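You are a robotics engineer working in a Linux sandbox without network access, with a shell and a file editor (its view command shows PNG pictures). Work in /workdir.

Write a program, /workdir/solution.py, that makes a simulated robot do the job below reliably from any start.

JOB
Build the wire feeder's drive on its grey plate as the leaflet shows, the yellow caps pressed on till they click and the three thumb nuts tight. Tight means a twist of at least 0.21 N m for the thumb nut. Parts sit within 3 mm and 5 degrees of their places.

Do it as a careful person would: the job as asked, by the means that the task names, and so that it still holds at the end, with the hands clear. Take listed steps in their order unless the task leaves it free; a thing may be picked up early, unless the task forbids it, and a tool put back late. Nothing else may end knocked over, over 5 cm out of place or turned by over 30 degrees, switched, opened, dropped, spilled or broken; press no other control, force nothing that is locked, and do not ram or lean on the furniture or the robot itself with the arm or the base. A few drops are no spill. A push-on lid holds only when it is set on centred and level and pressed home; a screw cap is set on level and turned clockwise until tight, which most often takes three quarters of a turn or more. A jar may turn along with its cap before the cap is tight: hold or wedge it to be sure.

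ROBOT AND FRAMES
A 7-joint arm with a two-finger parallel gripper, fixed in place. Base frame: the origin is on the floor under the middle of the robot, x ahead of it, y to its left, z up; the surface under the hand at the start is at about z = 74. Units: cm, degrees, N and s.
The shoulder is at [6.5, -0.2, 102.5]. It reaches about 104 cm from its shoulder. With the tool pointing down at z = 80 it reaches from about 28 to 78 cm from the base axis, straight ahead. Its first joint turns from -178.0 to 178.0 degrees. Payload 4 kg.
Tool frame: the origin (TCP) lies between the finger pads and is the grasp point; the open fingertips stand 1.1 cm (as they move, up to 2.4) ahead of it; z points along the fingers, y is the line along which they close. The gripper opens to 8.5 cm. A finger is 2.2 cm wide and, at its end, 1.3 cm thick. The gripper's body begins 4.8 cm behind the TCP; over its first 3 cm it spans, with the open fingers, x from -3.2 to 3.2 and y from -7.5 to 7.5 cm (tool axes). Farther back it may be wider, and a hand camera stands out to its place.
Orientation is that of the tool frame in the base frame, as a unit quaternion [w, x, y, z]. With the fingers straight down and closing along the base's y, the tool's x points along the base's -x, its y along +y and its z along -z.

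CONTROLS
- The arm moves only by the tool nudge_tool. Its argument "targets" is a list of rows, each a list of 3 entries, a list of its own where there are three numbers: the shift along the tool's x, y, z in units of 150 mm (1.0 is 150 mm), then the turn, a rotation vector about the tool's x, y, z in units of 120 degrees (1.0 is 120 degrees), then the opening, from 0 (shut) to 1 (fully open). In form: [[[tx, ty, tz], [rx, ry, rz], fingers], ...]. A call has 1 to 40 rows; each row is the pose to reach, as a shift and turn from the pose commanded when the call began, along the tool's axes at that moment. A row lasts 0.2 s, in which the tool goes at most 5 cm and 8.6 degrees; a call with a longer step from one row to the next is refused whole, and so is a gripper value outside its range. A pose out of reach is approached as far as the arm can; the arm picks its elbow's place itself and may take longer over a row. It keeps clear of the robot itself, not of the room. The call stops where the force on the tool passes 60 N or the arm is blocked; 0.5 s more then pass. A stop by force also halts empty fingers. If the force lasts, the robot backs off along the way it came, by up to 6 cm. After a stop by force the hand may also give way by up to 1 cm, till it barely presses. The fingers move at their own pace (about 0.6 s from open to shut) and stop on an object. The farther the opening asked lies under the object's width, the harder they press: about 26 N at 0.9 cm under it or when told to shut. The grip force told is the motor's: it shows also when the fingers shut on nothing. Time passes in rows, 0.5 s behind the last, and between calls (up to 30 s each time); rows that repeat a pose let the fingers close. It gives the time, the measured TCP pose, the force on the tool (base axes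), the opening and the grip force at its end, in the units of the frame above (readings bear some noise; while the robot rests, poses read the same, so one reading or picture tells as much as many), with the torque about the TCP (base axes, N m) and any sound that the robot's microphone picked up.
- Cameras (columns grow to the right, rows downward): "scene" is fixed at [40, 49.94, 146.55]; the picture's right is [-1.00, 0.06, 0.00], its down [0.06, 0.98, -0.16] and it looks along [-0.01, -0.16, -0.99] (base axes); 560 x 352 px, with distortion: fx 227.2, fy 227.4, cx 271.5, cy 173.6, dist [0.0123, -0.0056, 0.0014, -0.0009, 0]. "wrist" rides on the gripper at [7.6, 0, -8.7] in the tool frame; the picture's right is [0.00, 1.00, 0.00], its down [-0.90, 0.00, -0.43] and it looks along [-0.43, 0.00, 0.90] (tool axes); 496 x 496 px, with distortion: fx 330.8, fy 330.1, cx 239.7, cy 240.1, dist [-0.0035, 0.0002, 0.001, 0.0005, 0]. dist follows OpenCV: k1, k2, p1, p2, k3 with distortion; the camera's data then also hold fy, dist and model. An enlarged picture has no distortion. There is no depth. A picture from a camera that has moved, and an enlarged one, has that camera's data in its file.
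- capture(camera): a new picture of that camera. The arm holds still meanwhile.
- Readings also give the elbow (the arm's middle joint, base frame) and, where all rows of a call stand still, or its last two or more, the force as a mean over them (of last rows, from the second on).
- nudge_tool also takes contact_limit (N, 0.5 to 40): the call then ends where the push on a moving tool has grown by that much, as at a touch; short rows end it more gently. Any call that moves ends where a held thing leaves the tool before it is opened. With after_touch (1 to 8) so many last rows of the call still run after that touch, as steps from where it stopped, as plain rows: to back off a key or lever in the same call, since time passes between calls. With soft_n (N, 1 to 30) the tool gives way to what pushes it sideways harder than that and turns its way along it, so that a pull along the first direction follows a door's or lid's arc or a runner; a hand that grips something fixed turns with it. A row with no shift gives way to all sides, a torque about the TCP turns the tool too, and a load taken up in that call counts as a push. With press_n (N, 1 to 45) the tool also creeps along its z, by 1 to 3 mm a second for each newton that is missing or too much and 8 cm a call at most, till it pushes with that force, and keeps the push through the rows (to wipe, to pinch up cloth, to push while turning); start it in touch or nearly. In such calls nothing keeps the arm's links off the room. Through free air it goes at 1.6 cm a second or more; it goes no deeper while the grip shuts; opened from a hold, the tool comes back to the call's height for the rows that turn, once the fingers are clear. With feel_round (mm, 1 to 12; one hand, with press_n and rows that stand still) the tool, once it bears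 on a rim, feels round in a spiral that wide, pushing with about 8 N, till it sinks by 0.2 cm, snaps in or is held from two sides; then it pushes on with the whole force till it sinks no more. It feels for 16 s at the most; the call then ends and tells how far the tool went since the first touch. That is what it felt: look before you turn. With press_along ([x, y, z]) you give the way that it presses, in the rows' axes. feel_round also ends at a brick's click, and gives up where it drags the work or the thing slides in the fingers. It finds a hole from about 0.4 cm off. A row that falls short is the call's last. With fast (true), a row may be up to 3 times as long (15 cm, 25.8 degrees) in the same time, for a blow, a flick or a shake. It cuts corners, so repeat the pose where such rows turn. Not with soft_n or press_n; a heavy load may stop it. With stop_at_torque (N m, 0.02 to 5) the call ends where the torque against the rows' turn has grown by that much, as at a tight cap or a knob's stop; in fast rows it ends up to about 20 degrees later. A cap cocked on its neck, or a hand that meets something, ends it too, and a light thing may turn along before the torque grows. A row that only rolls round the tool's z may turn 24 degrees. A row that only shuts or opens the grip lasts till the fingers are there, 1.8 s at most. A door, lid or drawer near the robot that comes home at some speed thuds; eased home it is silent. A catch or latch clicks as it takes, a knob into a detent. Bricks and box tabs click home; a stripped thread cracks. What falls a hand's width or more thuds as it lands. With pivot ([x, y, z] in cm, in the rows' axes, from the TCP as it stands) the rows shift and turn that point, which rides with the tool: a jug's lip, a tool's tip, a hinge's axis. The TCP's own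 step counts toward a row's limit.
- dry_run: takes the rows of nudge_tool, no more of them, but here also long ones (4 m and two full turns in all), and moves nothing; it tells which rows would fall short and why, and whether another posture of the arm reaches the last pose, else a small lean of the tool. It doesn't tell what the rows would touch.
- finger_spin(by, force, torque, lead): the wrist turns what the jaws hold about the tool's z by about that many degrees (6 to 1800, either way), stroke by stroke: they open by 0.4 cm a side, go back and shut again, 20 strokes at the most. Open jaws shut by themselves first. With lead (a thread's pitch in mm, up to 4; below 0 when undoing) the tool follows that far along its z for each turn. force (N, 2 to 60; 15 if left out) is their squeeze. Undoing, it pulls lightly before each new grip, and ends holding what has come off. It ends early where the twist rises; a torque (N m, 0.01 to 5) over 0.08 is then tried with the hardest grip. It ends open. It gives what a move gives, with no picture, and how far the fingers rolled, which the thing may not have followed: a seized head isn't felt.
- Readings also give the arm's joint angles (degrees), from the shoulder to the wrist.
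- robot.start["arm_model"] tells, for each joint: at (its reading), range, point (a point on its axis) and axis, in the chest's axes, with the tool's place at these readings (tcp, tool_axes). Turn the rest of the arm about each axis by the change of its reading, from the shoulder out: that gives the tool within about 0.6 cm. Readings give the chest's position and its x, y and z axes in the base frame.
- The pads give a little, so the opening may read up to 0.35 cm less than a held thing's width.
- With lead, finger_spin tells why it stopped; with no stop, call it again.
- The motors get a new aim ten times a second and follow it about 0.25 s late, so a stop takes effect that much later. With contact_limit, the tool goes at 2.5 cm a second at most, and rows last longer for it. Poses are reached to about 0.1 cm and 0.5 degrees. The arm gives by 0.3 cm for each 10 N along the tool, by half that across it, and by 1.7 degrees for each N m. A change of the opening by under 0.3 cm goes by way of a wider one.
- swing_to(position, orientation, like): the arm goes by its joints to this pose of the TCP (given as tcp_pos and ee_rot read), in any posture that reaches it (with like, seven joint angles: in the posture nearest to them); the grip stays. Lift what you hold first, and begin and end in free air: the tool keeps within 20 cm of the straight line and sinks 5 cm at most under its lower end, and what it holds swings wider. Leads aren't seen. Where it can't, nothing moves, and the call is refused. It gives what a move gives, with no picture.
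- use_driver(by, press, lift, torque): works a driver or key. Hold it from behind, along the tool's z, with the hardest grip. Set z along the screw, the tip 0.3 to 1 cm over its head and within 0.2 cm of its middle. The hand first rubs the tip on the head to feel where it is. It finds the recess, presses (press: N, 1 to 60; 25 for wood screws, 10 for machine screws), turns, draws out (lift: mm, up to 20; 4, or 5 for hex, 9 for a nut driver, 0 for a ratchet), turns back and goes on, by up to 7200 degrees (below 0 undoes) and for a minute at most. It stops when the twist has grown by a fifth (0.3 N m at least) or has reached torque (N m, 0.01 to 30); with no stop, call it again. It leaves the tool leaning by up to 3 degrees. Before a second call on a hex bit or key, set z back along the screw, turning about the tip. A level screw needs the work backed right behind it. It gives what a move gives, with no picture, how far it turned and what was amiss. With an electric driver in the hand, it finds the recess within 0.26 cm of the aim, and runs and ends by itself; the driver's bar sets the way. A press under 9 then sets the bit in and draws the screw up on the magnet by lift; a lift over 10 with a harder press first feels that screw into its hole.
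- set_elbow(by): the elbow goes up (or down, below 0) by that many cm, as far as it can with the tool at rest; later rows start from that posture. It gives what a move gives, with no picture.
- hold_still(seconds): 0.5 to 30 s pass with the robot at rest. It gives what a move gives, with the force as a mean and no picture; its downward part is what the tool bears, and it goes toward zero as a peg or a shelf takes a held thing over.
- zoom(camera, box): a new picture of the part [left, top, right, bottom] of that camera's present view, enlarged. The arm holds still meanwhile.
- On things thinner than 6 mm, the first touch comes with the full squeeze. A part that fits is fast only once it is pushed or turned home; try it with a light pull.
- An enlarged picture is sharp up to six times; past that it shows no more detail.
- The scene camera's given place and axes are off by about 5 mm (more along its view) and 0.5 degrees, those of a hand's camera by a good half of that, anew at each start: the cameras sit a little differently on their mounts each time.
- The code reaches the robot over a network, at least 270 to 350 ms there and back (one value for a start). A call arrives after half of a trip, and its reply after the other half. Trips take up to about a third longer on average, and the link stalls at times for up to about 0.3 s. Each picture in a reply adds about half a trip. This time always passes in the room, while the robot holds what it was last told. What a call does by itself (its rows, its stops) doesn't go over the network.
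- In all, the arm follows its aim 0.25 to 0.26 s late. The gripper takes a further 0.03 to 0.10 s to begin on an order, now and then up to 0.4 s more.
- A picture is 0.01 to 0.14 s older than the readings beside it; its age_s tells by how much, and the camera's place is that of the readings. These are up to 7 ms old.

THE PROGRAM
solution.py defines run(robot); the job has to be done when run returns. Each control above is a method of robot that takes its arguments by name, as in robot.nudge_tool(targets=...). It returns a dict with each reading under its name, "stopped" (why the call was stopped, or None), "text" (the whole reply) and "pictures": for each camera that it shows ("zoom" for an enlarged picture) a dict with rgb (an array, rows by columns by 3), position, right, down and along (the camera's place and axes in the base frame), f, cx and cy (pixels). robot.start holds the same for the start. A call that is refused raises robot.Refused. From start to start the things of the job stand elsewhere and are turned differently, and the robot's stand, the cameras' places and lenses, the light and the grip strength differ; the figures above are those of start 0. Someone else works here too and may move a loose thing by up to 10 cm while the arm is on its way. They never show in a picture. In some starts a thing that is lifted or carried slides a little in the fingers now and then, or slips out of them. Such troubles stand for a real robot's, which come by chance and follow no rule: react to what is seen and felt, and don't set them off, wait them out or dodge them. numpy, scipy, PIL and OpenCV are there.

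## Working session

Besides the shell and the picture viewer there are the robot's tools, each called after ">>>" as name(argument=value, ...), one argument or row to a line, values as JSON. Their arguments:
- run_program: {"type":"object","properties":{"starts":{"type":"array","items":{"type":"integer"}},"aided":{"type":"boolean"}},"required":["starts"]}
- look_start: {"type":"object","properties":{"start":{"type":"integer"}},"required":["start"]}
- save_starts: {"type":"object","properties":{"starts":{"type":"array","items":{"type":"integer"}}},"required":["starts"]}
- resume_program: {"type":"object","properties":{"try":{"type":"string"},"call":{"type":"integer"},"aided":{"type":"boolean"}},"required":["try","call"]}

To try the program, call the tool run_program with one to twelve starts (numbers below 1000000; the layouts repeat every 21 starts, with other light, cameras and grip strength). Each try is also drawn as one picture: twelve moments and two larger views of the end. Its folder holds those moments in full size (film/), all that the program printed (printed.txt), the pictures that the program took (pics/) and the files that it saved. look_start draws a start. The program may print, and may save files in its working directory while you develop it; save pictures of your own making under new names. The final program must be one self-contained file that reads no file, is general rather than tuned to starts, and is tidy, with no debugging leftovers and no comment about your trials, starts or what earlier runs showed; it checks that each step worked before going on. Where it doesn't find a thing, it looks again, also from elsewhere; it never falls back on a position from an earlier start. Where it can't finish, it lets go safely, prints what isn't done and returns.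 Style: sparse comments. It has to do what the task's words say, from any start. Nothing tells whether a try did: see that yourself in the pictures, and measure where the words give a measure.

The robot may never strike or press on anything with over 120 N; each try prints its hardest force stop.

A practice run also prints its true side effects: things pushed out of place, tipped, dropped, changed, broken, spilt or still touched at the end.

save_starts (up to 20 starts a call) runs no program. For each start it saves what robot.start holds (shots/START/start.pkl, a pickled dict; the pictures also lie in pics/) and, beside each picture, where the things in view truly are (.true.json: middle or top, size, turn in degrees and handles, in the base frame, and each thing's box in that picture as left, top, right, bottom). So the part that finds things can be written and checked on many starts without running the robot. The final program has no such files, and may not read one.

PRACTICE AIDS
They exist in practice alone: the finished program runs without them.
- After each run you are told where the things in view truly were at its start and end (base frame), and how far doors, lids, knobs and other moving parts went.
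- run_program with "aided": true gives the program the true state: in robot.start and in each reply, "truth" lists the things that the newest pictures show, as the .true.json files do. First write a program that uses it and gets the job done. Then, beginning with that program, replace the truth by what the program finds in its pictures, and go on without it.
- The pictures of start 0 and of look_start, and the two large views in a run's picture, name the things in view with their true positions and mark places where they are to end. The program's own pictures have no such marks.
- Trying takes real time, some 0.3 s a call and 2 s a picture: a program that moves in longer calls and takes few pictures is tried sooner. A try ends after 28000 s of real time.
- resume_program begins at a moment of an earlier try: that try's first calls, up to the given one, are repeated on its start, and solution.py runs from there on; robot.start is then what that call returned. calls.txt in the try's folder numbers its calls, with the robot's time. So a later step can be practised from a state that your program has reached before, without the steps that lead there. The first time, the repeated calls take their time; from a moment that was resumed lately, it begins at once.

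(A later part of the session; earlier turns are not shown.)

>>> run_program(
  starts=[300301,310812,321313,331814,342300,352803,363305,373807,384309,394816,405318,415820],
)

```text
start 300301: the program ran to its end; ended at 1687 s after 712 calls; force stops 0; side effects: none; picture: runs/037_start300301/film.png
truly, at the start (base frame, cm): brass pinion middle [32.0, 61.3, 75.3], turned -55.0 degrees; drive gear middle [23.2, 74.8, 75.0], turned -12.0 degrees; grooved drive roll middle [24.3, 31.6, 75.0], turned 129.0 degrees; drive gear middle [13.7, 62.4, 75.0], turned 142.0 degrees; grooved drive roll middle [17.7, 50.5, 75.0], turned 38.0 degrees; inlet guide middle [32.6, 71.6, 76.0], turned -13.0 degrees; centre guide middle [-5.8, 64.0, 76.0], turned 141.0 degrees; outlet guide middle [24.2, 55.4, 76.0], turned -12.0 degrees; pressure arm middle [50.0, 16.2, 76.5], turned -65.0 degrees; pressure roll middle [30.3, 28.0, 75.0], turned 113.0 degrees; tension lever middle [75.7, 8.0, 75.1], turned -39.0 degrees; pressure arm middle [63.0, 11.6, 76.5], turned -172.0 degrees; pressure roll middle [47.0, 6.0, 75.0], turned 153.0 degrees; tension lever middle [60.3, 30.4, 75.1], turned 75.0 degrees; pivot bridge middle [72.6, 22.0, 74.5], turned -18.0 degrees; retaining cap middle [72.7, 32.8, 74.8], turned 33.0 degrees
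truly, at the end (base frame, cm): brass pinion middle [32.6, 34.7, 82.3], turned 4.0 degrees; drive gear middle [36.6, 33.0, 82.0], turned -25.0 degrees; grooved drive roll middle [30.9, 38.7, 84.0], turned -166.0 degrees; drive gear middle [30.9, 38.6, 82.0], turned 166.0 degrees; grooved drive roll middle [36.6, 33.0, 84.0], turned 98.0 degrees; inlet guide middle [29.4, 43.0, 83.0], turned -45.0 degrees; centre guide middle [35.1, 37.2, 83.0], turned -45.0 degrees; outlet guide middle [41.0, 31.3, 83.0], turned -45.0 degrees; pressure arm middle [34.2, 43.9, 83.5], turned -46.0 degrees; pressure roll middle [33.6, 41.4, 84.0], turned -52.0 degrees; tension lever middle [46.1, 35.8, 82.1], turned -45.0 degrees; pressure arm middle [41.7, 36.3, 83.5], turned -46.0 degrees; pressure roll middle [39.2, 35.8, 84.0], turned -178.0 degrees; tension lever middle [33.7, 48.2, 82.1], turned -45.0 degrees; pivot bridge middle [39.5, 41.6, 83.3], turned 135.0 degrees; retaining cap middle [39.3, 35.8, 85.8], turned 18.0 degrees
Setback: the fingers missed the gear.
A thumb nut is tight at 0.34 N m.
A thumb nut is tight at 0.34 N m.
A thumb nut is tight at 0.34 N m.
The drive is built: all parts are seated, both caps have clicked and the three nuts are tight.

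start 310812: the program ran to its end; ended at 1722 s after 738 calls; force stops 0; side effects: none; picture: runs/037_start310812/film.png
truly, at the start (base frame, cm): brass pinion middle [10.2, 61.8, 75.3], turned -138.0 degrees; drive gear middle [29.8, 60.3, 75.0], turned 8.0 degrees; grooved drive roll middle [21.6, 73.9, 75.0], turned 149.0 degrees; drive gear middle [42.6, 57.7, 75.0], turned 18.0 degrees; grooved drive roll middle [37.0, 69.3, 75.0], turned -84.0 degrees; inlet guide middle [32.5, 43.4, 76.0], turned -5.0 degrees; centre guide middle [54.9, 43.9, 76.0], turned -44.0 degrees; outlet guide middle [15.0, 52.9, 76.0], turned 20.0 degrees; pressure arm middle [64.4, 29.0, 76.5], turned -132.0 degrees; pressure roll middle [58.1, 47.6, 75.0], turned -76.0 degrees; tension lever middle [85.0, 27.7, 75.1], turned 19.0 degrees; pressure arm middle [67.9, 7.0, 76.5], turned 40.0 degrees; pressure roll middle [51.3, 10.4, 75.0], turned 52.0 degrees; tension lever middle [82.8, 8.7, 75.1], turned 150.0 degrees; pivot bridge middle [58.5, 19.6, 74.5], turned -54.0 degrees; retaining cap middle [68.1, 22.0, 74.8], turned 19.0 degrees
truly, at the end (base frame, cm): brass pinion middle [43.3, 31.2, 82.3], turned 87.0 degrees; drive gear middle [47.2, 29.5, 82.0], turned -97.0 degrees; grooved drive roll middle [47.2, 29.4, 84.0], turned -151.0 degrees; drive gear middle [41.5, 35.1, 82.0], turned -68.0 degrees; grooved drive roll middle [41.5, 35.1, 84.0], turned -4.0 degrees; inlet guide middle [40.0, 39.6, 83.0], turned -45.0 degrees; centre guide middle [45.8, 33.7, 83.0], turned 135.0 degrees; outlet guide middle [51.7, 27.8, 83.0], turned -45.0 degrees; pressure arm middle [44.8, 40.3, 83.5], turned -45.0 degrees; pressure roll middle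 [44.2, 37.9, 84.0], turned -89.0 degrees; tension lever middle [44.3, 44.7, 82.1], turned -45.0 degrees; pressure arm middle [52.3, 32.7, 83.5], turned -45.0 degrees; pressure roll middle [49.9, 32.2, 84.0], turned 81.0 degrees; tension lever middle [56.7, 32.3, 82.1], turned -45.0 degrees; pivot bridge middle [50.2, 38.0, 83.3], turned -45.0 degrees; retaining cap middle [44.2, 37.8, 85.8], turned 49.0 degrees
A thumb nut is tight at 0.32 N m.
A thumb nut is tight at 0.31 N m.
A thumb nut is tight at 0.32 N m.
The drive is built: all parts are seated, both caps have clicked and the three nuts are tight.

start 321313: the program ran to its end; ended at 1785 s after 806 calls; force stops 0; side effects: none; picture: runs/037_start321313/film.png
truly, at the start (base frame, cm): brass pinion middle [9.7, 55.6, 75.3], turned -7.0 degrees; drive gear middle [13.3, 76.5, 75.0], turned 117.0 degrees; grooved drive roll middle [26.0, 53.0, 75.0], turned -175.0 degrees; drive gear middle [7.8, 71.1, 75.0], turned -140.0 degrees; grooved drive roll middle [31.3, 59.8, 75.0], turned 165.0 degrees; inlet guide middle [18.8, 48.2, 76.0], turned 53.0 degrees; centre guide middle [53.4, 52.6, 76.0], turned 170.0 degrees; outlet guide middle [24.7, 69.1, 76.0], turned 29.0 degrees; pressure arm middle [46.1, 20.6, 76.5], turned 38.0 degrees; pressure roll middle [61.4, 15.7, 75.0], turned 88.0 degrees; tension lever middle [55.1, 28.6, 75.1], turned -37.0 degrees; pressure arm middle [67.9, 26.3, 76.5], turned -98.0 degrees; pressure roll middle [30.5, 36.6, 75.0], turned -95.0 degrees; tension lever middle [79.7, 7.2, 75.1], turned 125.0 degrees; pivot bridge middle [81.6, 24.7, 74.5], turned -51.0 degrees; retaining cap middle [67.5, 39.9, 74.8], turned -84.0 degrees
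truly, at the end (base frame, cm): brass pinion middle [36.2, 38.3, 82.3], turned 37.0 degrees; drive gear middle [40.0, 36.5, 82.0], turned 142.0 degrees; grooved drive roll middle [34.5, 42.2, 84.0], turned -22.0 degrees; drive gear middle [34.4, 42.2, 82.0], turned -110.0 degrees; grooved drive roll middle [40.1, 36.5, 84.0], turned -140.0 degrees; inlet guide middle [32.9, 46.6, 83.0], turned -45.0 degrees; centre guide middle [38.7, 40.8, 83.0], turned 135.0 degrees; outlet guide middle [44.6, 34.9, 83.0], turned -45.0 degrees; pressure arm middle [37.7, 47.4, 83.5], turned -45.0 degrees; pressure roll middle [42.8, 39.3, 84.0], turned 119.0 degrees; tension lever middle [37.3, 51.8, 82.1], turned -45.0 degrees; pressure arm middle [45.3, 39.8, 83.5], turned -45.0 degrees; pressure roll middle [37.1, 44.9, 84.0], turned -80.0 degrees; tension lever middle [49.6, 39.3, 82.1], turned -45.0 degrees; pivot bridge middle [43.1, 45.1, 83.3], turned -45.0 degrees; retaining cap middle [42.8, 39.3, 85.8], turned -69.0 degrees
Setback: the fingers missed the cap.
A thumb nut is tight at 0.32 N m.
A thumb nut is tight at 0.33 N m.
A thumb nut is tight at 0.34 N m.
The drive is built: all parts are seated, both caps have clicked and the three nuts are tight.

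start 331814: the program ran to its end; ended at 1809 s after 800 calls; force stops 0; side effects: none; picture: runs/037_start331814/film.png
truly, at the start (base frame, cm): brass pinion middle [25.6, 62.7, 75.3], turned -48.0 degrees; drive gear middle [20.8, 70.3, 75.0], turned 104.0 degrees; grooved drive roll middle [16.6, 57.3, 75.0], turned 69.0 degrees; drive gear middle [16.1, 77.1, 75.0], turned 49.0 degrees; grooved drive roll middle [1.6, 66.9, 75.0], turned -176.0 degrees; inlet guide middle [35.7, 70.5, 76.0], turned 12.0 degrees; centre guide middle [10.6, 62.2, 76.0], turned -78.0 degrees; outlet guide middle [2.9, 77.0, 76.0], turned -32.0 degrees; pressure arm middle [26.4, 37.9, 76.5], turned -60.0 degrees; pressure roll middle [55.1, 14.9, 75.0], turned -43.0 degrees; tension lever middle [52.9, 26.8, 75.1], turned 28.0 degrees; pressure arm middle [68.6, 6.1, 76.5], turned -96.0 degrees; pressure roll middle [61.5, 17.7, 75.0], turned 116.0 degrees; tension lever middle [61.5, 33.5, 75.1], turned 59.0 degrees; pivot bridge middle [55.1, 40.7, 74.5], turned -15.0 degrees; retaining cap middle [47.7, 58.6, 74.8], turned -67.0 degrees
truly, at the end (base frame, cm): brass pinion middle [32.6, 41.9, 82.3], turned 12.0 degrees; drive gear middle [30.9, 45.7, 82.0], turned 150.0 degrees; grooved drive roll middle [30.9, 45.7, 84.0], turned 134.0 degrees; drive gear middle [36.5, 40.1, 82.0], turned 88.0 degrees; grooved drive roll middle [36.5, 40.1, 84.0], turned 44.0 degrees; inlet guide middle [29.4, 50.1, 83.0], turned -45.0 degrees; centre guide middle [35.2, 44.3, 83.0], turned -45.0 degrees; outlet guide middle [41.1, 38.4, 83.0], turned -45.0 degrees; pressure arm middle [34.2, 50.9, 83.5], turned -45.0 degrees; pressure roll middle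 [33.6, 48.5, 84.0], turned -13.0 degrees; tension lever middle [33.7, 55.3, 82.1], turned -45.0 degrees; pressure arm middle [41.8, 43.4, 83.5], turned -45.0 degrees; pressure roll middle [39.3, 42.9, 84.0], turned 146.0 degrees; tension lever middle [46.2, 42.8, 82.1], turned -45.0 degrees; pivot bridge middle [39.5, 48.7, 83.3], turned 135.0 degrees; retaining cap middle [39.3, 42.9, 85.8], turned -77.0 degrees
Setback: the gear slipped out of the fingers.
A thumb nut is tight at 0.31 N m.
A thumb nut is tight at 0.38 N m.
A thumb nut is tight at 0.35 N m.
The drive is built: all parts are seated, both caps have clicked and the three nuts are tight.

start 342300: the program ran to its end; ended at 1730 s after 722 calls; force stops 0; side effects: none; picture: runs/037_start342300/film.png
truly, at the start (base frame, cm): brass pinion middle [18.0, 46.4, 75.3], turned 135.0 degrees; drive gear middle [18.4, 30.6, 75.0], turned -48.0 degrees; grooved drive roll middle [15.3, 52.5, 75.0], turned 62.0 degrees; drive gear middle [12.1, 63.9, 75.0], turned 81.0 degrees; grooved drive roll middle [2.5, 49.1, 75.0], turned 180.0 degrees; inlet guide middle [57.7, 32.3, 76.0], turned 118.0 degrees; centre guide middle [3.4, 60.6, 76.0], turned -34.0 degrees; outlet guide middle [7.8, 71.5, 76.0], turned 44.0 degrees; pressure arm middle [45.5, 15.6, 76.5], turned 175.0 degrees; pressure roll middle [28.0, 25.3, 75.0], turned 148.0 degrees; tension lever middle [34.0, 52.8, 75.1], turned 76.0 degrees; pressure arm middle [76.0, 12.0, 76.5], turned 43.0 degrees; pressure roll middle [45.2, 42.7, 75.0], turned 158.0 degrees; tension lever middle [63.6, 30.1, 75.1], turned 139.0 degrees; pivot bridge middle [56.7, -2.1, 74.5], turned 3.0 degrees; retaining cap middle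 [59.6, 17.6, 74.8], turned 67.0 degrees
truly, at the end (base frame, cm): brass pinion middle [29.1, 31.2, 82.3], turned -165.0 degrees; drive gear middle [27.4, 35.1, 82.0], turned 15.0 degrees; grooved drive roll middle [27.3, 35.1, 84.0], turned -58.0 degrees; drive gear middle [33.0, 29.5, 82.0], turned 100.0 degrees; grooved drive roll middle [33.0, 29.4, 84.0], turned 39.0 degrees; inlet guide middle [25.9, 39.5, 83.0], turned -45.0 degrees; centre guide middle [31.6, 33.7, 83.0], turned 135.0 degrees; outlet guide middle [37.5, 27.8, 83.0], turned -45.0 degrees; pressure arm middle [30.6, 40.3, 83.5], turned -45.0 degrees; pressure roll middle [35.8, 32.2, 84.0], turned 133.0 degrees; tension lever middle [30.2, 44.7, 82.1], turned -45.0 degrees; pressure arm middle [38.2, 32.7, 83.5], turned -45.0 degrees; pressure roll middle [30.2, 37.8, 84.0], turned 173.0 degrees; tension lever middle [42.6, 32.2, 82.1], turned -45.0 degrees; pivot bridge middle [36.0, 38.1, 83.3], turned 135.0 degrees; retaining cap middle [35.7, 32.2, 85.8], turned 97.0 degrees
Setback: the fingers missed the gear.
A thumb nut is tight at 0.36 N m.
A thumb nut is tight at 0.35 N m.
A thumb nut is tight at 0.33 N m.
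The drive is built: all parts are seated, both caps have clicked and the three nuts are tight.

start 352803: the program ran to its end; ended at 1915 s after 801 calls; force stops 0; side effects: none; picture: runs/037_start352803/film.png
truly, at the start (base frame, cm): brass pinion middle [45.3, 8.7, 75.3], turned -6.0 degrees; drive gear middle [33.6, 45.8, 75.0], turned -158.0 degrees; grooved drive roll middle [35.0, 27.1, 75.0], turned 135.0 degrees; drive gear middle [22.5, 34.0, 75.0], turned -142.0 degrees; grooved drive roll middle [37.0, 18.6, 75.0], turned -12.0 degrees; inlet guide middle [43.1, 42.1, 76.0], turned 34.0 degrees; centre guide middle [21.8, 49.6, 76.0], turned -158.0 degrees; outlet guide middle [38.8, 34.6, 76.0], turned -81.0 degrees; pressure arm middle [65.9, -2.9, 76.5], turned -124.0 degrees; pressure roll middle [82.2, 1.7, 75.0], turned 142.0 degrees; tension lever middle [75.4, 11.1, 75.1], turned 176.0 degrees; pressure arm middle [78.5, -7.2, 76.5], turned 109.0 degrees; pressure roll middle [51.0, -4.9, 75.0], turned -142.0 degrees; tension lever middle [61.9, 25.0, 75.1], turned 19.0 degrees; pivot bridge middle [92.7, -10.9, 74.5], turned 143.0 degrees; retaining cap middle [45.6, 1.9, 74.8], turned 130.0 degrees
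truly, at the end (base frame, cm): brass pinion middle [50.3, 10.0, 82.3], turned -91.0 degrees; drive gear middle [54.2, 8.2, 82.0], turned 133.0 degrees; grooved drive roll middle [54.2, 8.3, 84.0], turned 40.0 degrees; drive gear middle [48.5, 13.9, 82.0], turned 130.0 degrees; grooved drive roll middle [48.5, 13.9, 84.0], turned -23.0 degrees; inlet guide middle [47.0, 18.3, 83.0], turned -45.0 degrees; centre guide middle [52.8, 12.5, 83.0], turned 135.0 degrees; outlet guide middle [58.8, 6.6, 83.0], turned -45.0 degrees; pressure arm middle [51.8, 19.1, 83.5], turned -44.0 degrees; pressure roll middle [57.1, 11.0, 84.0], turned -172.0 degrees; tension lever middle [51.3, 23.5, 82.1], turned -45.0 degrees; pressure arm middle [59.5, 11.5, 83.5], turned -45.0 degrees; pressure roll middle [51.3, 16.6, 84.0], turned -97.0 degrees; tension lever middle [63.8, 11.1, 82.1], turned -45.0 degrees; pivot bridge middle [57.2, 16.9, 83.3], turned 136.0 degrees; retaining cap middle [51.3, 16.7, 85.8], turned 149.0 degrees
Setback: the fingers missed the gear.
A thumb nut is tight at 0.33 N m.
A thumb nut is tight at 0.31 N m.
A thumb nut is tight at 0.33 N m.
The drive is built: all parts are seated, both caps have clicked and the three nuts are tight.

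start 363305: the program ran to its end; ended at 1820 s after 695 calls; force stops 0; side effects: none; picture: runs/037_start363305/film.png
truly, at the start (base frame, cm): brass pinion middle [32.5, 48.7, 75.3], turned -141.0 degrees; drive gear middle [16.3, 57.2, 75.0], turned 26.0 degrees; grooved drive roll middle [23.0, 48.1, 75.0], turned -112.0 degrees; drive gear middle [6.3, 56.0, 75.0], turned -57.0 degrees; grooved drive roll middle [44.8, 64.8, 75.0], turned 174.0 degrees; inlet guide middle [65.3, 38.1, 76.0], turned -107.0 degrees; centre guide middle [47.2, 71.6, 76.0], turned -63.0 degrees; outlet guide middle [29.1, 43.5, 76.0], turned 109.0 degrees; pressure arm middle [36.9, 24.5, 76.5], turned -10.0 degrees; pressure roll middle [63.3, 7.8, 75.0], turned -50.0 degrees; tension lever middle [85.3, 27.9, 75.1], turned 144.0 degrees; pressure arm middle [69.5, 27.7, 76.5], turned 132.0 degrees; pressure roll middle [73.4, -1.5, 75.0], turned -65.0 degrees; tension lever middle [59.6, 17.8, 75.1], turned -132.0 degrees; pivot bridge middle [73.8, 8.9, 74.5], turned 97.0 degrees; retaining cap middle [76.1, 17.8, 74.8], turned -45.0 degrees
truly, at the end (base frame, cm): brass pinion middle [43.3, 31.2, 82.3], turned 120.0 degrees; drive gear middle [41.5, 35.1, 82.0], turned -68.0 degrees; grooved drive roll middle [41.5, 35.1, 84.0], turned 135.0 degrees; drive gear middle [47.1, 29.5, 82.0], turned -177.0 degrees; grooved drive roll middle [47.2, 29.5, 84.0], turned 56.0 degrees; inlet guide middle [40.0, 39.5, 83.0], turned -45.0 degrees; centre guide middle [45.8, 33.8, 83.0], turned 135.0 degrees; outlet guide middle [51.7, 27.8, 83.0], turned -45.0 degrees; pressure arm middle [44.8, 40.3, 83.5], turned -45.0 degrees; pressure roll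 middle [44.3, 37.9, 84.0], turned -31.0 degrees; tension lever middle [85.3, 27.9, 75.1], turned 144.0 degrees; pressure arm middle [52.3, 32.7, 83.5], turned -46.0 degrees; pressure roll middle [49.8, 32.2, 84.0], turned -21.0 degrees; tension lever middle [59.8, 18.0, 75.1], turned -132.0 degrees; pivot bridge middle [50.1, 38.1, 83.4], turned -46.0 degrees; retaining cap middle [76.1, 17.8, 74.8], turned -45.0 degrees
Setback: the centre guide slipped out of the fingers.
Setback: the pressure roll slipped out of the fingers.
Setback: the cap slipped out of the fingers.
Setback: the fingers missed the cap.
Setback: the fingers missed the cap.
Setback: the fingers missed the cap.
Setback: the fingers missed the cap.
Setback: the fingers missed the cap.
Setback: the fingers missed the cap.
Setback: the fingers missed the cap.
Setback: the fingers missed the cap.
Setback: the fingers missed the cap.
Setback: the fingers missed the cap.
Setback: the fingers missed the cap.
Setback: the fingers missed the cap.
Stopped: the fingers missed the cap. Not fitted: cap, cap, lever, lever, nut, nut, nut.

start 373807: the program ran to its end; ended at 1719 s after 731 calls; force stops 0; side effects: none; picture: runs/037_start373807/film.png
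truly, at the start (base frame, cm): brass pinion middle [41.2, 52.6, 75.3], turned -155.0 degrees; drive gear middle [3.8, 80.0, 75.0], turned -5.0 degrees; grooved drive roll middle [27.7, 87.6, 75.0], turned -170.0 degrees; drive gear middle [0.6, 58.8, 75.0], turned 167.0 degrees; grooved drive roll middle [8.1, 47.9, 75.0], turned 31.0 degrees; inlet guide middle [29.8, 24.1, 76.0], turned -167.0 degrees; centre guide middle [-6.5, 71.0, 76.0], turned -81.0 degrees; outlet guide middle [15.8, 67.5, 76.0], turned -68.0 degrees; pressure arm middle [44.4, 20.7, 76.5], turned -34.0 degrees; pressure roll middle [23.5, 34.5, 75.0], turned -161.0 degrees; tension lever middle [59.3, 34.4, 75.1], turned -54.0 degrees; pressure arm middle [79.1, 14.5, 76.5], turned -17.0 degrees; pressure roll middle [56.4, 21.0, 75.0], turned -180.0 degrees; tension lever middle [60.4, 9.9, 75.1], turned -129.0 degrees; pivot bridge middle [51.6, 38.2, 74.5], turned 176.0 degrees; retaining cap middle [55.6, 42.3, 74.8], turned -175.0 degrees
truly, at the end (base frame, cm): brass pinion middle [29.1, 38.3, 82.3], turned -64.0 degrees; drive gear middle [33.0, 36.5, 82.0], turned -30.0 degrees; grooved drive roll middle [33.0, 36.6, 84.0], turned 35.0 degrees; drive gear middle [27.4, 42.2, 82.0], turned -164.0 degrees; grooved drive roll middle [27.4, 42.2, 84.0], turned 80.0 degrees; inlet guide middle [25.8, 46.6, 83.0], turned -45.0 degrees; centre guide middle [31.7, 40.8, 83.0], turned -45.0 degrees; outlet guide middle [37.5, 34.9, 83.0], turned -45.0 degrees; pressure arm middle [30.6, 47.4, 83.5], turned -45.0 degrees; pressure roll middle [30.1, 44.9, 84.0], turned 33.0 degrees; tension lever middle [30.1, 51.8, 82.1], turned -45.0 degrees; pressure arm middle [38.2, 39.8, 83.5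], turned -45.0 degrees; pressure roll middle [35.7, 39.3, 84.0], turned -165.0 degrees; tension lever middle [42.6, 39.3, 82.1], turned -45.0 degrees; pivot bridge middle [36.0, 45.1, 83.3], turned -45.0 degrees; retaining cap middle [30.1, 45.0, 85.8], turned -161.0 degrees
A thumb nut is tight at 0.32 N m.
A thumb nut is tight at 0.33 N m.
A thumb nut is tight at 0.38 N m.
The drive is built: all parts are seated, both caps have clicked and the three nuts are tight.

start 384309: the program ran to its end; ended at 2086 s after 859 calls; force stops 0; side effects: none; picture: runs/037_start384309/film.png
truly, at the start (base frame, cm): brass pinion middle [29.2, 45.6, 75.3], turned 108.0 degrees; drive gear middle [33.5, 57.1, 75.0], turned 150.0 degrees; grooved drive roll middle [52.8, 50.4, 75.0], turned 100.0 degrees; drive gear middle [25.3, 54.6, 75.0], turned 52.0 degrees; grooved drive roll middle [30.5, 66.6, 75.0], turned 76.0 degrees; inlet guide middle [33.9, 84.0, 76.0], turned 40.0 degrees; centre guide middle [4.8, 61.8, 76.0], turned -160.0 degrees; outlet guide middle [13.5, 68.9, 76.0], turned -22.0 degrees; pressure arm middle [63.5, 21.0, 76.5], turned -49.0 degrees; pressure roll middle [56.6, 14.3, 75.0], turned 31.0 degrees; tension lever middle [49.7, 17.1, 75.1], turned -64.0 degrees; pressure arm middle [73.4, 3.0, 76.5], turned -40.0 degrees; pressure roll middle [79.5, 40.5, 75.0], turned 33.0 degrees; tension lever middle [62.9, 39.0, 75.1], turned 19.0 degrees; pivot bridge middle [56.4, 29.7, 74.5], turned -140.0 degrees; retaining cap middle [37.3, 30.4, 74.8], turned 13.0 degrees
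truly, at the end (base frame, cm): brass pinion middle [39.7, 34.8, 82.3], turned -67.0 degrees; drive gear middle [38.0, 38.6, 82.0], turned -149.0 degrees; grooved drive roll middle [37.9, 38.7, 84.0], turned 9.0 degrees; drive gear middle [43.6, 33.0, 82.0], turned -87.0 degrees; grooved drive roll middle [43.6, 33.0, 84.0], turned -49.0 degrees; inlet guide middle [36.4, 43.0, 83.0], turned -44.0 degrees; centre guide middle [42.2, 37.2, 83.0], turned -45.0 degrees; outlet guide middle [48.1, 31.3, 83.0], turned -45.0 degrees; pressure arm middle [41.2, 43.9, 83.5], turned -45.0 degrees; pressure roll middle [40.7, 41.4, 84.0], turned 69.0 degrees; tension lever middle [53.2, 35.9, 82.1], turned -45.0 degrees; pressure arm middle [48.8, 36.3, 83.5], turned -45.0 degrees; pressure roll middle [46.3, 35.8, 84.0], turned 3.0 degrees; tension lever middle [40.7, 48.2, 82.1], turned -45.0 degrees; pivot bridge middle [46.6, 41.6, 83.3], turned -45.0 degrees; retaining cap middle [40.7, 41.4, 85.8], turned 19.0 degrees
Setback: the gear slipped out of the fingers.
Setback: the pressure roll slipped out of the fingers.
Setback: the nut slipped out of the fingers.
A thumb nut is tight at 0.33 N m.
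Setback: the nut slipped out of the fingers.
A thumb nut is tight at 0.34 N m.
A thumb nut is tight at 0.32 N m.
The drive is built: all parts are seated, both caps have clicked and the three nuts are tight.

start 394816: the program ran to its end; ended at 1921 s after 791 calls; force stops 0; side effects: none; picture: runs/037_start394816/film.png
truly, at the start (base frame, cm): brass pinion middle [22.8, 33.0, 75.3], turned -144.0 degrees; drive gear middle [37.8, 81.9, 75.0], turned -141.0 degrees; grooved drive roll middle [4.6, 75.2, 75.0], turned -46.0 degrees; drive gear middle [10.3, 59.9, 75.0], turned -164.0 degrees; grooved drive roll middle [19.4, 64.1, 75.0], turned 166.0 degrees; inlet guide middle [30.2, 51.0, 76.0], turned -118.0 degrees; centre guide middle [-3.7, 61.4, 76.0], turned -6.0 degrees; outlet guide middle [20.6, 47.7, 76.0], turned -123.0 degrees; pressure arm middle [50.4, 22.7, 76.5], turned 122.0 degrees; pressure roll middle [63.7, 4.3, 75.0], turned 125.0 degrees; tension lever middle [80.6, 26.8, 75.1], turned 168.0 degrees; pressure arm middle [49.0, 9.2, 76.5], turned -54.0 degrees; pressure roll middle [67.7, 17.5, 75.0], turned -9.0 degrees; tension lever middle [61.8, 30.0, 75.1], turned 98.0 degrees; pivot bridge middle [55.9, 35.5, 74.5], turned -122.0 degrees; retaining cap middle [71.5, 34.2, 74.8], turned 164.0 degrees
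truly, at the end (base frame, cm): brass pinion middle [32.7, 34.7, 82.3], turned -62.0 degrees; drive gear middle [36.6, 33.0, 82.0], turned -140.0 degrees; grooved drive roll middle [36.5, 32.9, 84.0], turned 0.0 degrees; drive gear middle [30.9, 38.6, 82.0], turned -135.0 degrees; grooved drive roll middle [30.9, 38.6, 84.0], turned -134.0 degrees; inlet guide middle [29.3, 43.0, 83.0], turned -45.0 degrees; centre guide middle [35.2, 37.2, 83.0], turned -45.0 degrees; outlet guide middle [41.1, 31.3, 83.0], turned -45.0 degrees; pressure arm middle [34.2, 43.8, 83.5], turned -44.0 degrees; pressure roll middle [39.3, 35.7, 84.0], turned 171.0 degrees; tension lever middle [46.2, 35.8, 82.1], turned -45.0 degrees; pressure arm middle [41.7, 36.3, 83.5], turned -45.0 degrees; pressure roll middle [33.6, 41.4, 84.0], turned 21.0 degrees; tension lever middle [33.7, 48.2, 82.1], turned -45.0 degrees; pivot bridge middle [39.5, 41.6, 83.3], turned -44.0 degrees; retaining cap middle [39.3, 35.8, 85.8], turned 179.0 degrees
Setback: the fingers missed the pinion.
Setback: the lever slipped out of the fingers.
A thumb nut is tight at 0.36 N m.
A thumb nut is tight at 0.32 N m.
A thumb nut is tight at 0.34 N m.
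The drive is built: all parts are seated, both caps have clicked and the three nuts are tight.

start 405318: the program ran to its end; ended at 1496 s after 722 calls; force stops 0; side effects: fd lever0 on the floor; picture: runs/037_start405318/film.png
truly, at the start (base frame, cm): brass pinion middle [20.8, 48.0, 75.3], turned -42.0 degrees; drive gear middle [11.3, 64.5, 75.0], turned 111.0 degrees; grooved drive roll middle [24.1, 35.4, 75.0], turned -23.0 degrees; drive gear middle [22.6, 69.8, 75.0], turned 103.0 degrees; grooved drive roll middle [4.7, 55.5, 75.0], turned 173.0 degrees; inlet guide middle [26.5, 75.5, 76.0], turned 161.0 degrees; centre guide middle [19.2, 57.7, 76.0], turned 77.0 degrees; outlet guide middle [39.6, 66.0, 76.0], turned 23.0 degrees; pressure arm middle [51.8, 21.4, 76.5], turned -27.0 degrees; pressure roll middle [40.0, 18.1, 75.0], turned -165.0 degrees; tension lever middle [29.8, 27.1, 75.1], turned 63.0 degrees; pressure arm middle [61.9, 7.7, 76.5], turned 13.0 degrees; pressure roll middle [75.5, 18.2, 75.0], turned -73.0 degrees; tension lever middle [57.6, 36.0, 75.1], turned -4.0 degrees; pivot bridge middle [67.3, 25.5, 74.5], turned -121.0 degrees; retaining cap middle [70.7, 3.5, 74.8], turned 129.0 degrees
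truly, at the end (base frame, cm): brass pinion middle [32.7, 34.8, 82.3], turned 1.0 degrees; drive gear middle [36.6, 33.0, 82.0], turned 129.0 degrees; grooved drive roll middle [30.9, 38.6, 84.0], turned -108.0 degrees; drive gear middle [30.8, 38.6, 82.0], turned 143.0 degrees; grooved drive roll middle [36.5, 33.0, 84.0], turned 32.0 degrees; inlet guide middle [29.4, 43.1, 83.0], turned -45.0 degrees; centre guide middle [35.2, 37.3, 83.0], turned 135.0 degrees; outlet guide middle [41.1, 31.4, 83.0], turned -45.0 degrees; pressure arm middle [34.2, 43.8, 83.5], turned -45.0 degrees; pressure roll middle [33.6, 41.3, 84.0], turned -164.0 degrees; tension lever middle [24.3, 14.4, 1.0], turned 124.0 degrees; pressure arm middle [41.8, 36.3, 83.5], turned -45.0 degrees; pressure roll middle [39.4, 35.7, 84.0], turned -37.0 degrees; tension lever middle [33.7, 48.2, 82.1], turned -45.0 degrees; pivot bridge middle [39.6, 41.6, 83.4], turned -45.0 degrees; retaining cap middle [39.3, 35.7, 85.8], turned 175.0 degrees
Setback: the bridge slipped out of the fingers.
Setback: the bridge slipped out of the fingers.
Setback: the pressure roll slipped out of the fingers.
Setback: the lever slipped out of the fingers.
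Stopped: no lever was found. Not fitted: lever, nut, nut, nut.

start 415820: the program ran to its end; ended at 1735 s after 731 calls; force stops 0; side effects: none; picture: runs/037_start415820/film.png
truly, at the start (base frame, cm): brass pinion middle [51.9, 0.0, 75.3], turned 132.0 degrees; drive gear middle [63.7, -22.9, 75.0], turned -75.0 degrees; grooved drive roll middle [63.1, 10.8, 75.0], turned 26.0 degrees; drive gear middle [77.1, -16.7, 75.0], turned -77.0 degrees; grooved drive roll middle [68.6, -10.3, 75.0], turned 172.0 degrees; inlet guide middle [55.2, -37.8, 76.0], turned 173.0 degrees; centre guide middle [56.0, -10.1, 76.0], turned -106.0 degrees; outlet guide middle [74.9, -5.2, 76.0], turned -89.0 degrees; pressure arm middle [39.3, -72.2, 76.5], turned 146.0 degrees; pressure roll middle [9.0, -41.1, 75.0], turned -20.0 degrees; tension lever middle [16.2, -49.0, 75.1], turned 166.0 degrees; pressure arm middle [-1.2, -57.4, 76.5], turned -83.0 degrees; pressure roll middle [31.9, -51.3, 75.0], turned -70.0 degrees; tension lever middle [22.4, -37.0, 75.1], turned 148.0 degrees; pivot bridge middle [28.5, -42.2, 74.5], turned -152.0 degrees; retaining cap middle [34.2, -16.0, 74.8], turned 161.0 degrees
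truly, at the end (base frame, cm): brass pinion middle [38.3, -22.0, 82.3], turned 178.0 degrees; drive gear middle [42.2, -20.3, 82.0], turned -35.0 degrees; grooved drive roll middle [36.5, -25.9, 84.0], turned 57.0 degrees; drive gear middle [36.6, -25.9, 82.0], turned -37.0 degrees; grooved drive roll middle [42.2, -20.3, 84.0], turned -125.0 degrees; inlet guide middle [46.6, -18.7, 83.0], turned -135.0 degrees; centre guide middle [40.8, -24.5, 83.0], turned -135.0 degrees; outlet guide middle [34.9, -30.4, 83.0], turned -135.0 degrees; pressure arm middle [47.4, -23.6, 83.5], turned -135.0 degrees; pressure roll middle [39.3, -28.7, 84.0], turned 29.0 degrees; tension lever middle [39.4, -35.5, 82.1], turned -135.0 degrees; pressure arm middle [39.8, -31.1, 83.5], turned -135.0 degrees; pressure roll middle [45.0, -23.0, 84.0], turned -54.0 degrees; tension lever middle [51.7, -23.1, 82.1], turned -136.0 degrees; pivot bridge middle [45.2, -28.9, 83.3], turned 45.0 degrees; retaining cap middle [45.0, -23.1, 85.8], turned 11.0 degrees
Setback: the fingers missed the drive roll.
A thumb nut is tight at 0.35 N m.
A thumb nut is tight at 0.35 N m.
A thumb nut is tight at 0.35 N m.
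The drive is built: all parts are seated, both caps have clicked and the three nuts are tight.
```

```bash
cd /workdir; ls runs/037_start363305/pics | tail -90 | tr '\n' ' '; echo; tail -150 runs/037_start363305/calls.txt | tr '\n' ';'
```

```text
611_zoom.json 611_zoom.png 612_zoom.json 612_zoom.png 620_zoom.json 620_zoom.png 623_zoom.json 623_zoom.png 624_zoom.json 624_zoom.png 625_zoom.json 625_zoom.png 630_zoom.json 630_zoom.png 638_zoom.json 638_zoom.png 641_zoom.json 641_zoom.png 642_zoom.json 642_zoom.png 643_zoom.json 643_zoom.png 647_zoom.json 647_zoom.png 648_zoom.json 648_zoom.png 657_zoom.json 657_zoom.png 660_zoom.json 660_zoom.png 661_zoom.json 661_zoom.png 662_zoom.json 662_zoom.png 666_zoom.json 666_zoom.png 667_zoom.json 667_zoom.png 676_zoom.json 676_zoom.png 679_zoom.json 679_zoom.png 680_zoom.json 680_zoom.png 681_zoom.json 681_zoom.png 686_zoom.json 686_zoom.png 694_zoom.json 694_zoom.png 697_zoom.json 697_zoom.png 698_zoom.json 698_zoom.png 699_zoom.json 699_zoom.png 702_zoom.json 702_zoom.png 703_zoom.json 703_zoom.png 712_zoom.json 712_zoom.png 715_zoom.json 715_zoom.png 716_zoom.json 716_zoom.png 717_zoom.json 717_zoom.png 720_zoom.json 720_zoom.png 721_zoom.json 721_zoom.png 729_zoom.json 729_zoom.png 732_zoom.json 732_zoom.png 733_zoom.json 733_zoom.png 734_zoom.json 734_zoom.png 738_zoom.json 738_zoom.png 746_zoom.json 746_zoom.png 747_zoom.json 747_zoom.png 751_zoom.json 751_zoom.png 752_zoom.json 752_zoom.png 
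546 1349.0 s nudge_tool;547 1349.4 s zoom;548 1350.1 s zoom;549 1361.1 s zoom;550 1372.2 s dry_run;551 1377.3 s nudge_tool;552 1378.7 s set_elbow;553 1379.1 s zoom;554 1379.7 s zoom;555 1385.2 s nudge_tool;556 1389.9 s nudge_tool;557 1391.1 s nudge_tool;558 1392.2 s nudge_tool;559 1393.6 s nudge_tool;560 1394.1 s dry_run;561 1399.4 s nudge_tool;562 1399.8 s zoom;563 1400.5 s dry_run;564 1403.8 s nudge_tool;565 1404.2 s zoom;566 1404.8 s zoom;567 1416.0 s zoom;568 1427.7 s dry_run;569 1433.6 s nudge_tool;570 1435.0 s set_elbow;571 1435.4 s zoom;572 1437.0 s nudge_tool;573 1441.6 s nudge_tool;574 1442.9 s nudge_tool;575 1444.0 s nudge_tool;576 1445.2 s nudge_tool;577 1445.7 s dry_run;578 1451.9 s nudge_tool;579 1452.3 s zoom;580 1453.0 s dry_run;581 1456.2 s nudge_tool;582 1456.6 s zoom;583 1457.2 s zoom;584 1468.6 s zoom;585 1480.7 s dry_run;586 1486.8 s nudge_tool;587 1488.7 s set_elbow;588 1489.0 s zoom;589 1489.8 s zoom;590 1496.2 s nudge_tool;591 1501.5 s nudge_tool;592 1502.8 s nudge_tool;593 1503.9 s nudge_tool;594 1505.3 s nudge_tool;595 1505.8 s dry_run;596 1512.1 s nudge_tool;597 1512.5 s zoom;598 1513.1 s dry_run;599 1516.4 s nudge_tool;600 1516.8 s zoom;601 1517.5 s zoom;602 1527.8 s zoom;603 1538.4 s dry_run;604 1545.1 s nudge_tool;605 1547.2 s set_elbow;606 1547.5 s zoom;607 1548.2 s zoom;608 1554.1 s nudge_tool;609 1558.8 s nudge_tool;610 1560.1 s nudge_tool;611 1561.1 s nudge_tool;612 1562.4 s nudge_tool;613 1562.9 s dry_run;614 1569.2 s nudge_tool;615 1570.7 s nudge_tool;616 1571.1 s zoom;617 1571.7 s dry_run;618 1575.0 s nudge_tool;619 1575.5 s zoom;620 1576.2 s zoom;621 1588.4 s zoom;622 1599.1 s dry_run;623 1604.4 s nudge_tool;624 1606.2 s set_elbow;625 1606.5 s zoom;626 1608.2 s nudge_tool;627 1613.1 s nudge_tool;628 1614.4 s nudge_tool;629 1615.6 s nudge_tool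;630 1616.9 s nudge_tool;631 1617.3 s dry_run;632 1622.8 s nudge_tool;633 1623.2 s zoom;634 1623.9 s dry_run;635 1627.2 s nudge_tool;636 1627.5 s zoom;637 1628.2 s zoom;638 1639.2 s zoom;639 1650.7 s dry_run;640 1657.8 s nudge_tool;641 1658.2 s zoom;642 1658.9 s zoom;643 1664.5 s nudge_tool;644 1669.6 s nudge_tool;645 1670.9 s nudge_tool;646 1672.0 s nudge_tool;647 1673.3 s nudge_tool;648 1673.8 s dry_run;649 1680.9 s nudge_tool;650 1681.2 s zoom;651 1681.9 s dry_run;652 1685.3 s nudge_tool;653 1685.7 s zoom;654 1686.3 s zoom;655 1698.0 s zoom;656 1709.8 s dry_run;657 1713.5 s nudge_tool;658 1713.9 s zoom;659 1714.6 s zoom;660 1727.0 s nudge_tool;661 1732.3 s nudge_tool;662 1733.5 s nudge_tool;663 1734.6 s nudge_tool;664 1735.9 s nudge_tool;665 1736.3 s dry_run;666 1739.6 s nudge_tool;667 1740.0 s zoom;668 1740.7 s dry_run;669 1744.0 s nudge_tool;670 1744.4 s zoom;671 1745.0 s zoom;672 1755.2 s zoom;673 1773.1 s dry_run;674 1776.5 s nudge_tool;675 1776.9 s zoom;676 1778.5 s nudge_tool;677 1783.8 s nudge_tool;678 1785.3 s nudge_tool;679 1786.8 s nudge_tool;680 1788.2 s dry_run;681 1788.8 s dry_run;682 1791.5 s nudge_tool;683 1791.8 s zoom;684 1792.5 s zoom;685 1803.1 s dry_run;686 1803.7 s dry_run;687 1807.0 s nudge_tool;688 1807.3 s zoom;689 1808.1 s zoom;690 1810.7 s nudge_tool;691 1813.1 s nudge_tool;692 1814.6 s nudge_tool;693 1816.3 s nudge_tool;694 1817.8 s nudge_tool;695 1819.8 s nudge_tool;
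```

View /workdir/runs/037_start363305/film.png

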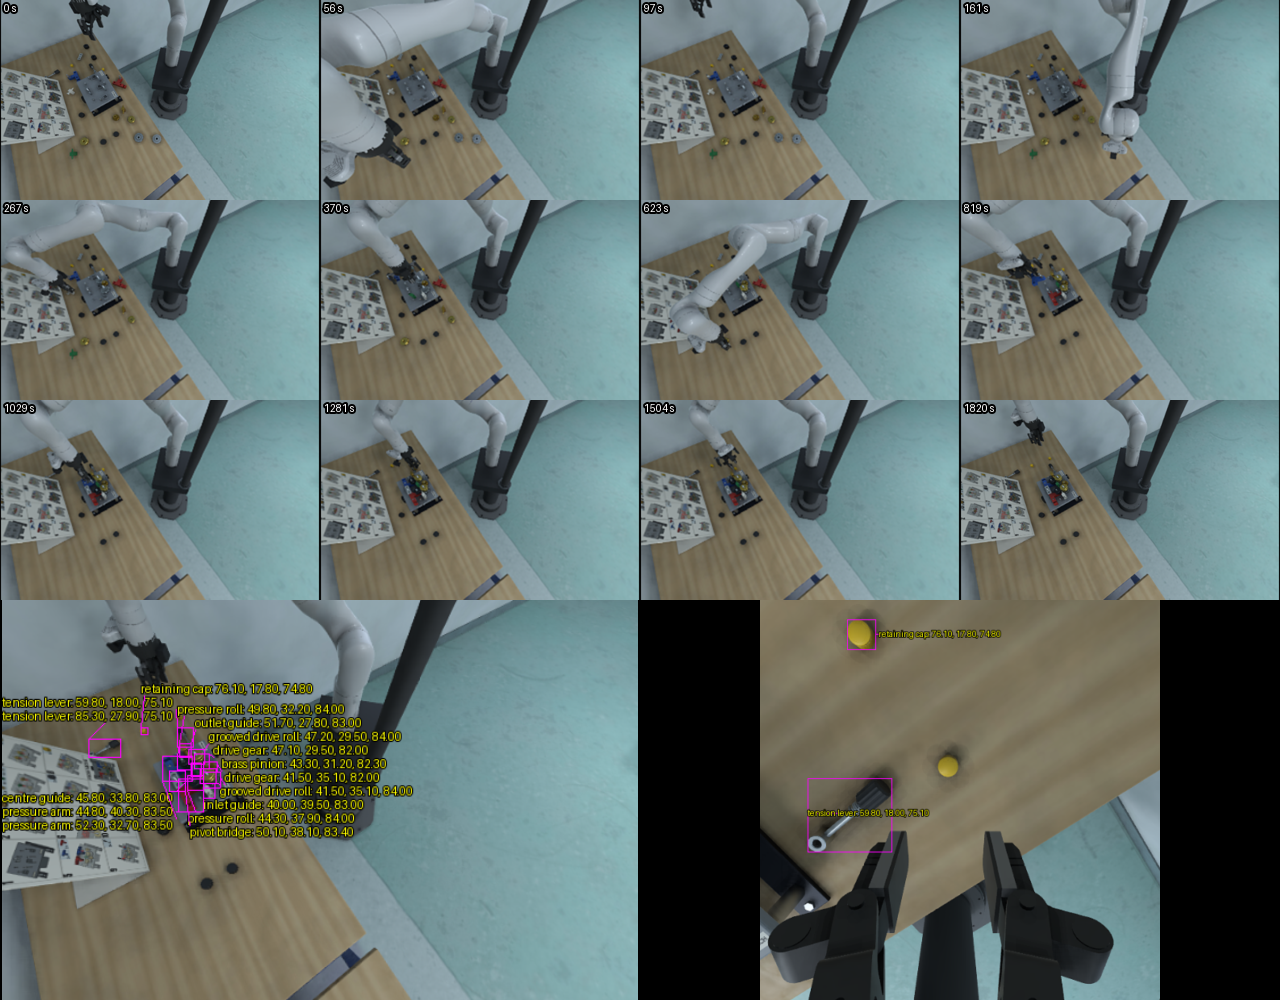

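View /workdir/runs/037_start405318/film.png

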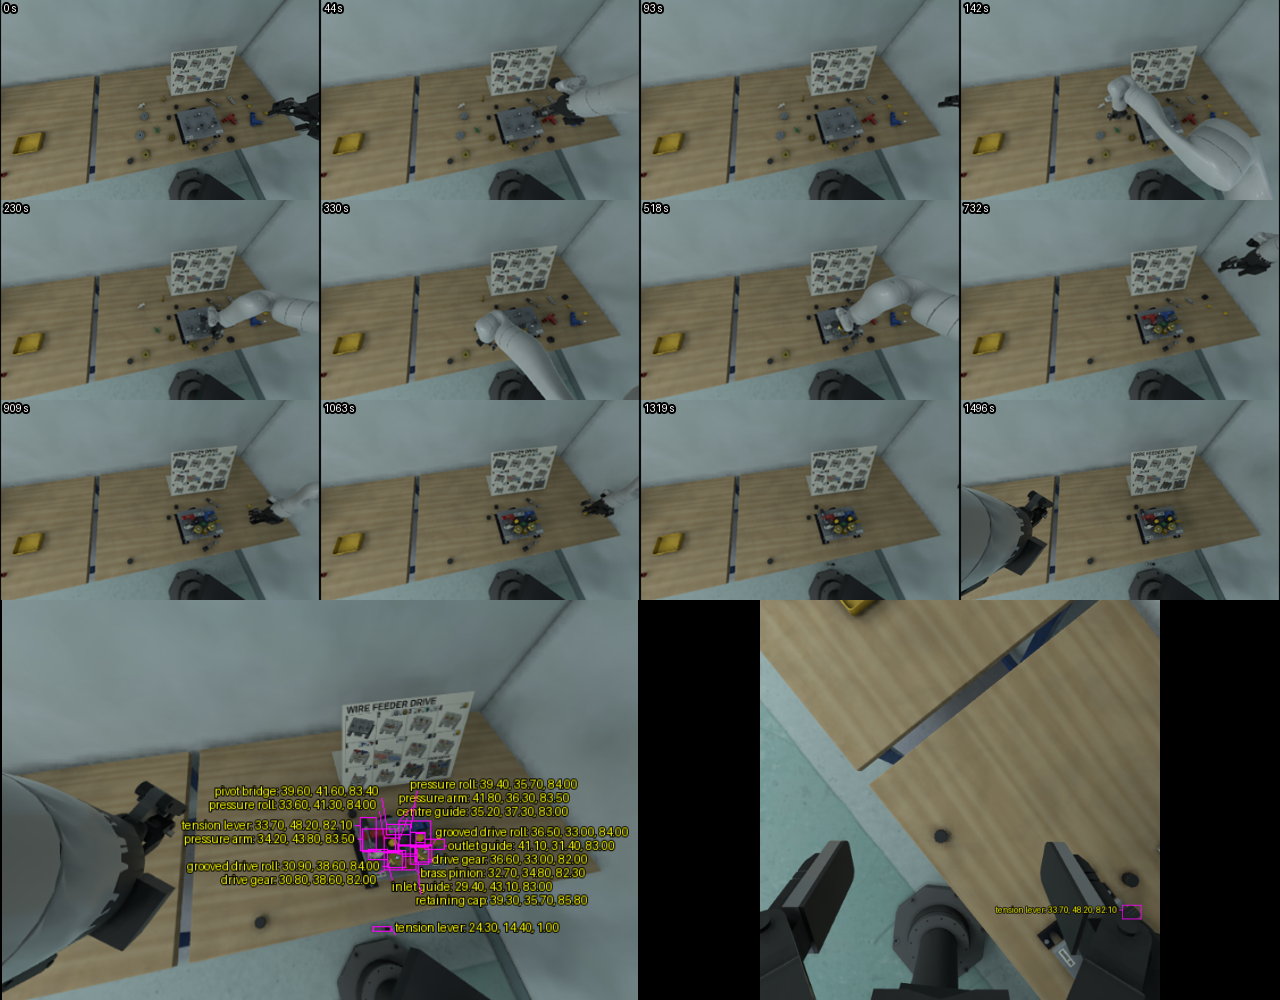

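```bash
cd /workdir; cat > tmp/mont.py <<'E'
import glob,cv2,numpy as np,os,sys
d,a,b=sys.argv[1],int(sys.argv[2]),int(sys.argv[3]); size=int(sys.argv[4]) if len(sys.argv)>4 else 270; cols=1900//size
ims=[]
for p in sorted(glob.glob(d+'/pics/*.png'),key=lambda s:int(os.path.basename(s).split('_')[0])):
    n=int(os.path.basename(p).split('_')[0])
    if a<=n<=b:
        im=cv2.resize(cv2.imread(p),(size,size),interpolation=cv2.INTER_AREA)
        cv2.putText(im,str(n),(4,18),cv2.FONT_HERSHEY_SIMPLEX,0.6,(0,0,255),2); ims.append(im)
while len(ims)%cols: ims.append(np.zeros_like(ims[0]))
cv2.imwrite('tmp/m0.png',np.vstack([np.hstack(ims[i:i+cols]) for i in range(0,len(ims),cols)]))
E
python3 tmp/mont.py runs/037_start363305 500 668; sed -n 470,546p runs/037_start363305/calls.txt | tr '\n' ';'; cat tmp/dbg.py
```

```text
470 1111.3 s nudge_tool;471 1116.5 s nudge_tool;472 1117.8 s nudge_tool;473 1118.9 s nudge_tool;474 1120.2 s nudge_tool;475 1120.6 s dry_run;476 1123.9 s nudge_tool;477 1124.2 s zoom;478 1124.9 s dry_run;479 1128.2 s nudge_tool;480 1128.5 s zoom;481 1129.2 s zoom;482 1141.3 s zoom;483 1153.5 s dry_run;484 1156.8 s nudge_tool;485 1157.2 s zoom;486 1158.0 s zoom;487 1171.8 s nudge_tool;488 1176.5 s nudge_tool;489 1177.8 s nudge_tool;490 1178.8 s nudge_tool;491 1180.1 s nudge_tool;492 1180.5 s dry_run;493 1184.0 s nudge_tool;494 1184.4 s zoom;495 1185.1 s dry_run;496 1188.4 s nudge_tool;497 1188.8 s zoom;498 1189.4 s zoom;499 1200.7 s zoom;500 1212.7 s dry_run;501 1216.2 s nudge_tool;502 1216.5 s zoom;503 1218.1 s nudge_tool;504 1223.3 s nudge_tool;505 1224.6 s nudge_tool;506 1225.7 s nudge_tool;507 1226.9 s nudge_tool;508 1227.3 s dry_run;509 1231.1 s nudge_tool;510 1231.5 s zoom;511 1232.1 s dry_run;512 1235.4 s nudge_tool;513 1235.8 s zoom;514 1236.5 s zoom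;515 1248.5 s zoom;516 1260.0 s dry_run;517 1264.2 s nudge_tool;518 1264.5 s zoom;519 1265.3 s zoom;520 1274.7 s nudge_tool;521 1279.2 s nudge_tool;522 1280.5 s nudge_tool;523 1281.6 s nudge_tool;524 1283.1 s nudge_tool;525 1283.5 s dry_run;526 1287.8 s nudge_tool;527 1288.2 s zoom;528 1289.0 s dry_run;529 1292.2 s nudge_tool;530 1292.6 s zoom;531 1293.3 s zoom;532 1304.6 s zoom;533 1316.6 s dry_run;534 1320.9 s nudge_tool;535 1321.3 s zoom;536 1322.0 s zoom;537 1331.0 s nudge_tool;538 1336.0 s nudge_tool;539 1337.3 s nudge_tool;540 1338.3 s nudge_tool;541 1339.6 s nudge_tool;542 1340.1 s dry_run;543 1344.6 s nudge_tool;544 1345.1 s zoom;545 1345.8 s dry_run;546 1349.0 s nudge_tool;import pickle, time, os
np.set_printoptions(precision=3, suppress=True, linewidth=200)
LOG = []
DEBUG = open('debug.txt', 'w')
def note(*w): print(*w, file=DEBUG, flush=True)
class Spy:
    def __init__(s, r): s.r = r; s.start = r.start; s.Refused = r.Refused; s.n = 0; s.truth = []; s.t = 0; s.seen = {}
    def __getattr__(s, n):
        def f(**k):
            r = getattr(s.r, n)(**k); s.n += 1; s.t = r.get('time', s.t)
            if r.get('truth'):
                s.truth = r['truth']
                for t in s.truth:
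                    key = (t['name'], round(t['centre'][0] / 2), round(t['centre'][1] / 2))
                    s.seen.pop(key, None); s.seen[key] = dict(name=t['name'], centre=t['centre'], yaw=t.get('yaw'), tilt=t.get('tilt'), t=s.t)
            if n == 'dry_run':
                if 'short' in r['text']: note('   dry', r['text'][r['text'].find('(row'):][:130])
            elif n != 'zoom':
                o = {a: (np.round(b, 2).tolist() if a != 'targets' else len(b)) for a, b in k.items()}
                note(f'   [{s.n} {s.t}] {n}', o, 'tcp', r['tcp_pos'], 'F', r['ft_force'], 'w', r['width'], 'q', np.round(r['joint angles']).astype(int).tolist(), 'STOP ' + str(r['stopped']).split('; the comm')[0] if r['stopped'] else '', {a: b for a, b in r.items() if a not in ('stopped', 'time', 'tcp_pos', 'ee_rot', 'ft_force', 'width', 'finger_force', 'joint angles', 'elbow', 'chest position', 'chest axes', 'pictures', 'text', 'truth', 'moment', "joints allow a turn about the tool's z of", 'mean force') and 'stopped in' not in a} or '')
            return r
        return f
_look = Arm.look
def look(self, points=None):
    p = _look(self, points)
    LOG.append(dict(n=self.robot.n, png=cv2.imencode('.png', p.rgb)[1], K=p.K, camera=p.camera, tool=p.tool, opening=p.opening, aim=self.aim, truth=self.robot.truth))
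    p.log = LOG[-1]
    return p
Arm.look = look

def note_picture(p, **k): p.log.update(k)
def note_error():
    import traceback; note('ERROR', traceback.format_exc()[-700:])
def note_survey(c):
    c.first = [(t.kind.name, t.T) for t in c.loose]; note('survey', len(c.loose), c.plate[:3, 3], turn_of(c.plate))
CELLS = []
_init = Cell.__init__
def init(self, arm): _init(self, arm); CELLS.append(self)
Cell.__init__ = init
_examine = Cell.examine
def examine(self, point):
    t = _examine(self, point)
    LOG[-1].update(point=point, fallen=[k.name for k in self.fallen], nfit=len(self.fitted))
    if t: LOG[-1].update(kind=t.kind.name, T=t.T, seen=True)
    if hasattr(self, 'first') or not t: note('examine', self.arm.robot.n, point, t and (t.kind.name, round(t.tilt)))
    return t
Cell.examine = examine
_iop = identify_on_plate
def identify_on_plate(pictures, around, kind, changed, *rest):
    t = _iop(pictures, around, kind, changed, *rest)
    pictures[0].log.update(onplate=dict(around=around, kind=kind.name, changed=np.packbits(changed), n=len(pictures), nfit=len(CELLS[0].fitted), ref=CELLS[0].reference.log['n']))
    for p in pictures:
        if t: p.log.update(kind=kind.name, T=t.T)
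    return t
def dump(c, robot):
    pickle.dump(dict(log=LOG, plate=c.plate, leaflet=c.leaflet, wood=c.wood, first=getattr(c, 'first', None), loose=[(t.kind.name, t.T) for t in c.loose], start={k: v for k, v in robot.start.items() if k != 'pictures'}), open('log.pkl', 'wb'))
_run = run
def run(robot):
    robot = Spy(robot)
    try: _run(robot)
    finally: dump(CELLS[0], robot)
```

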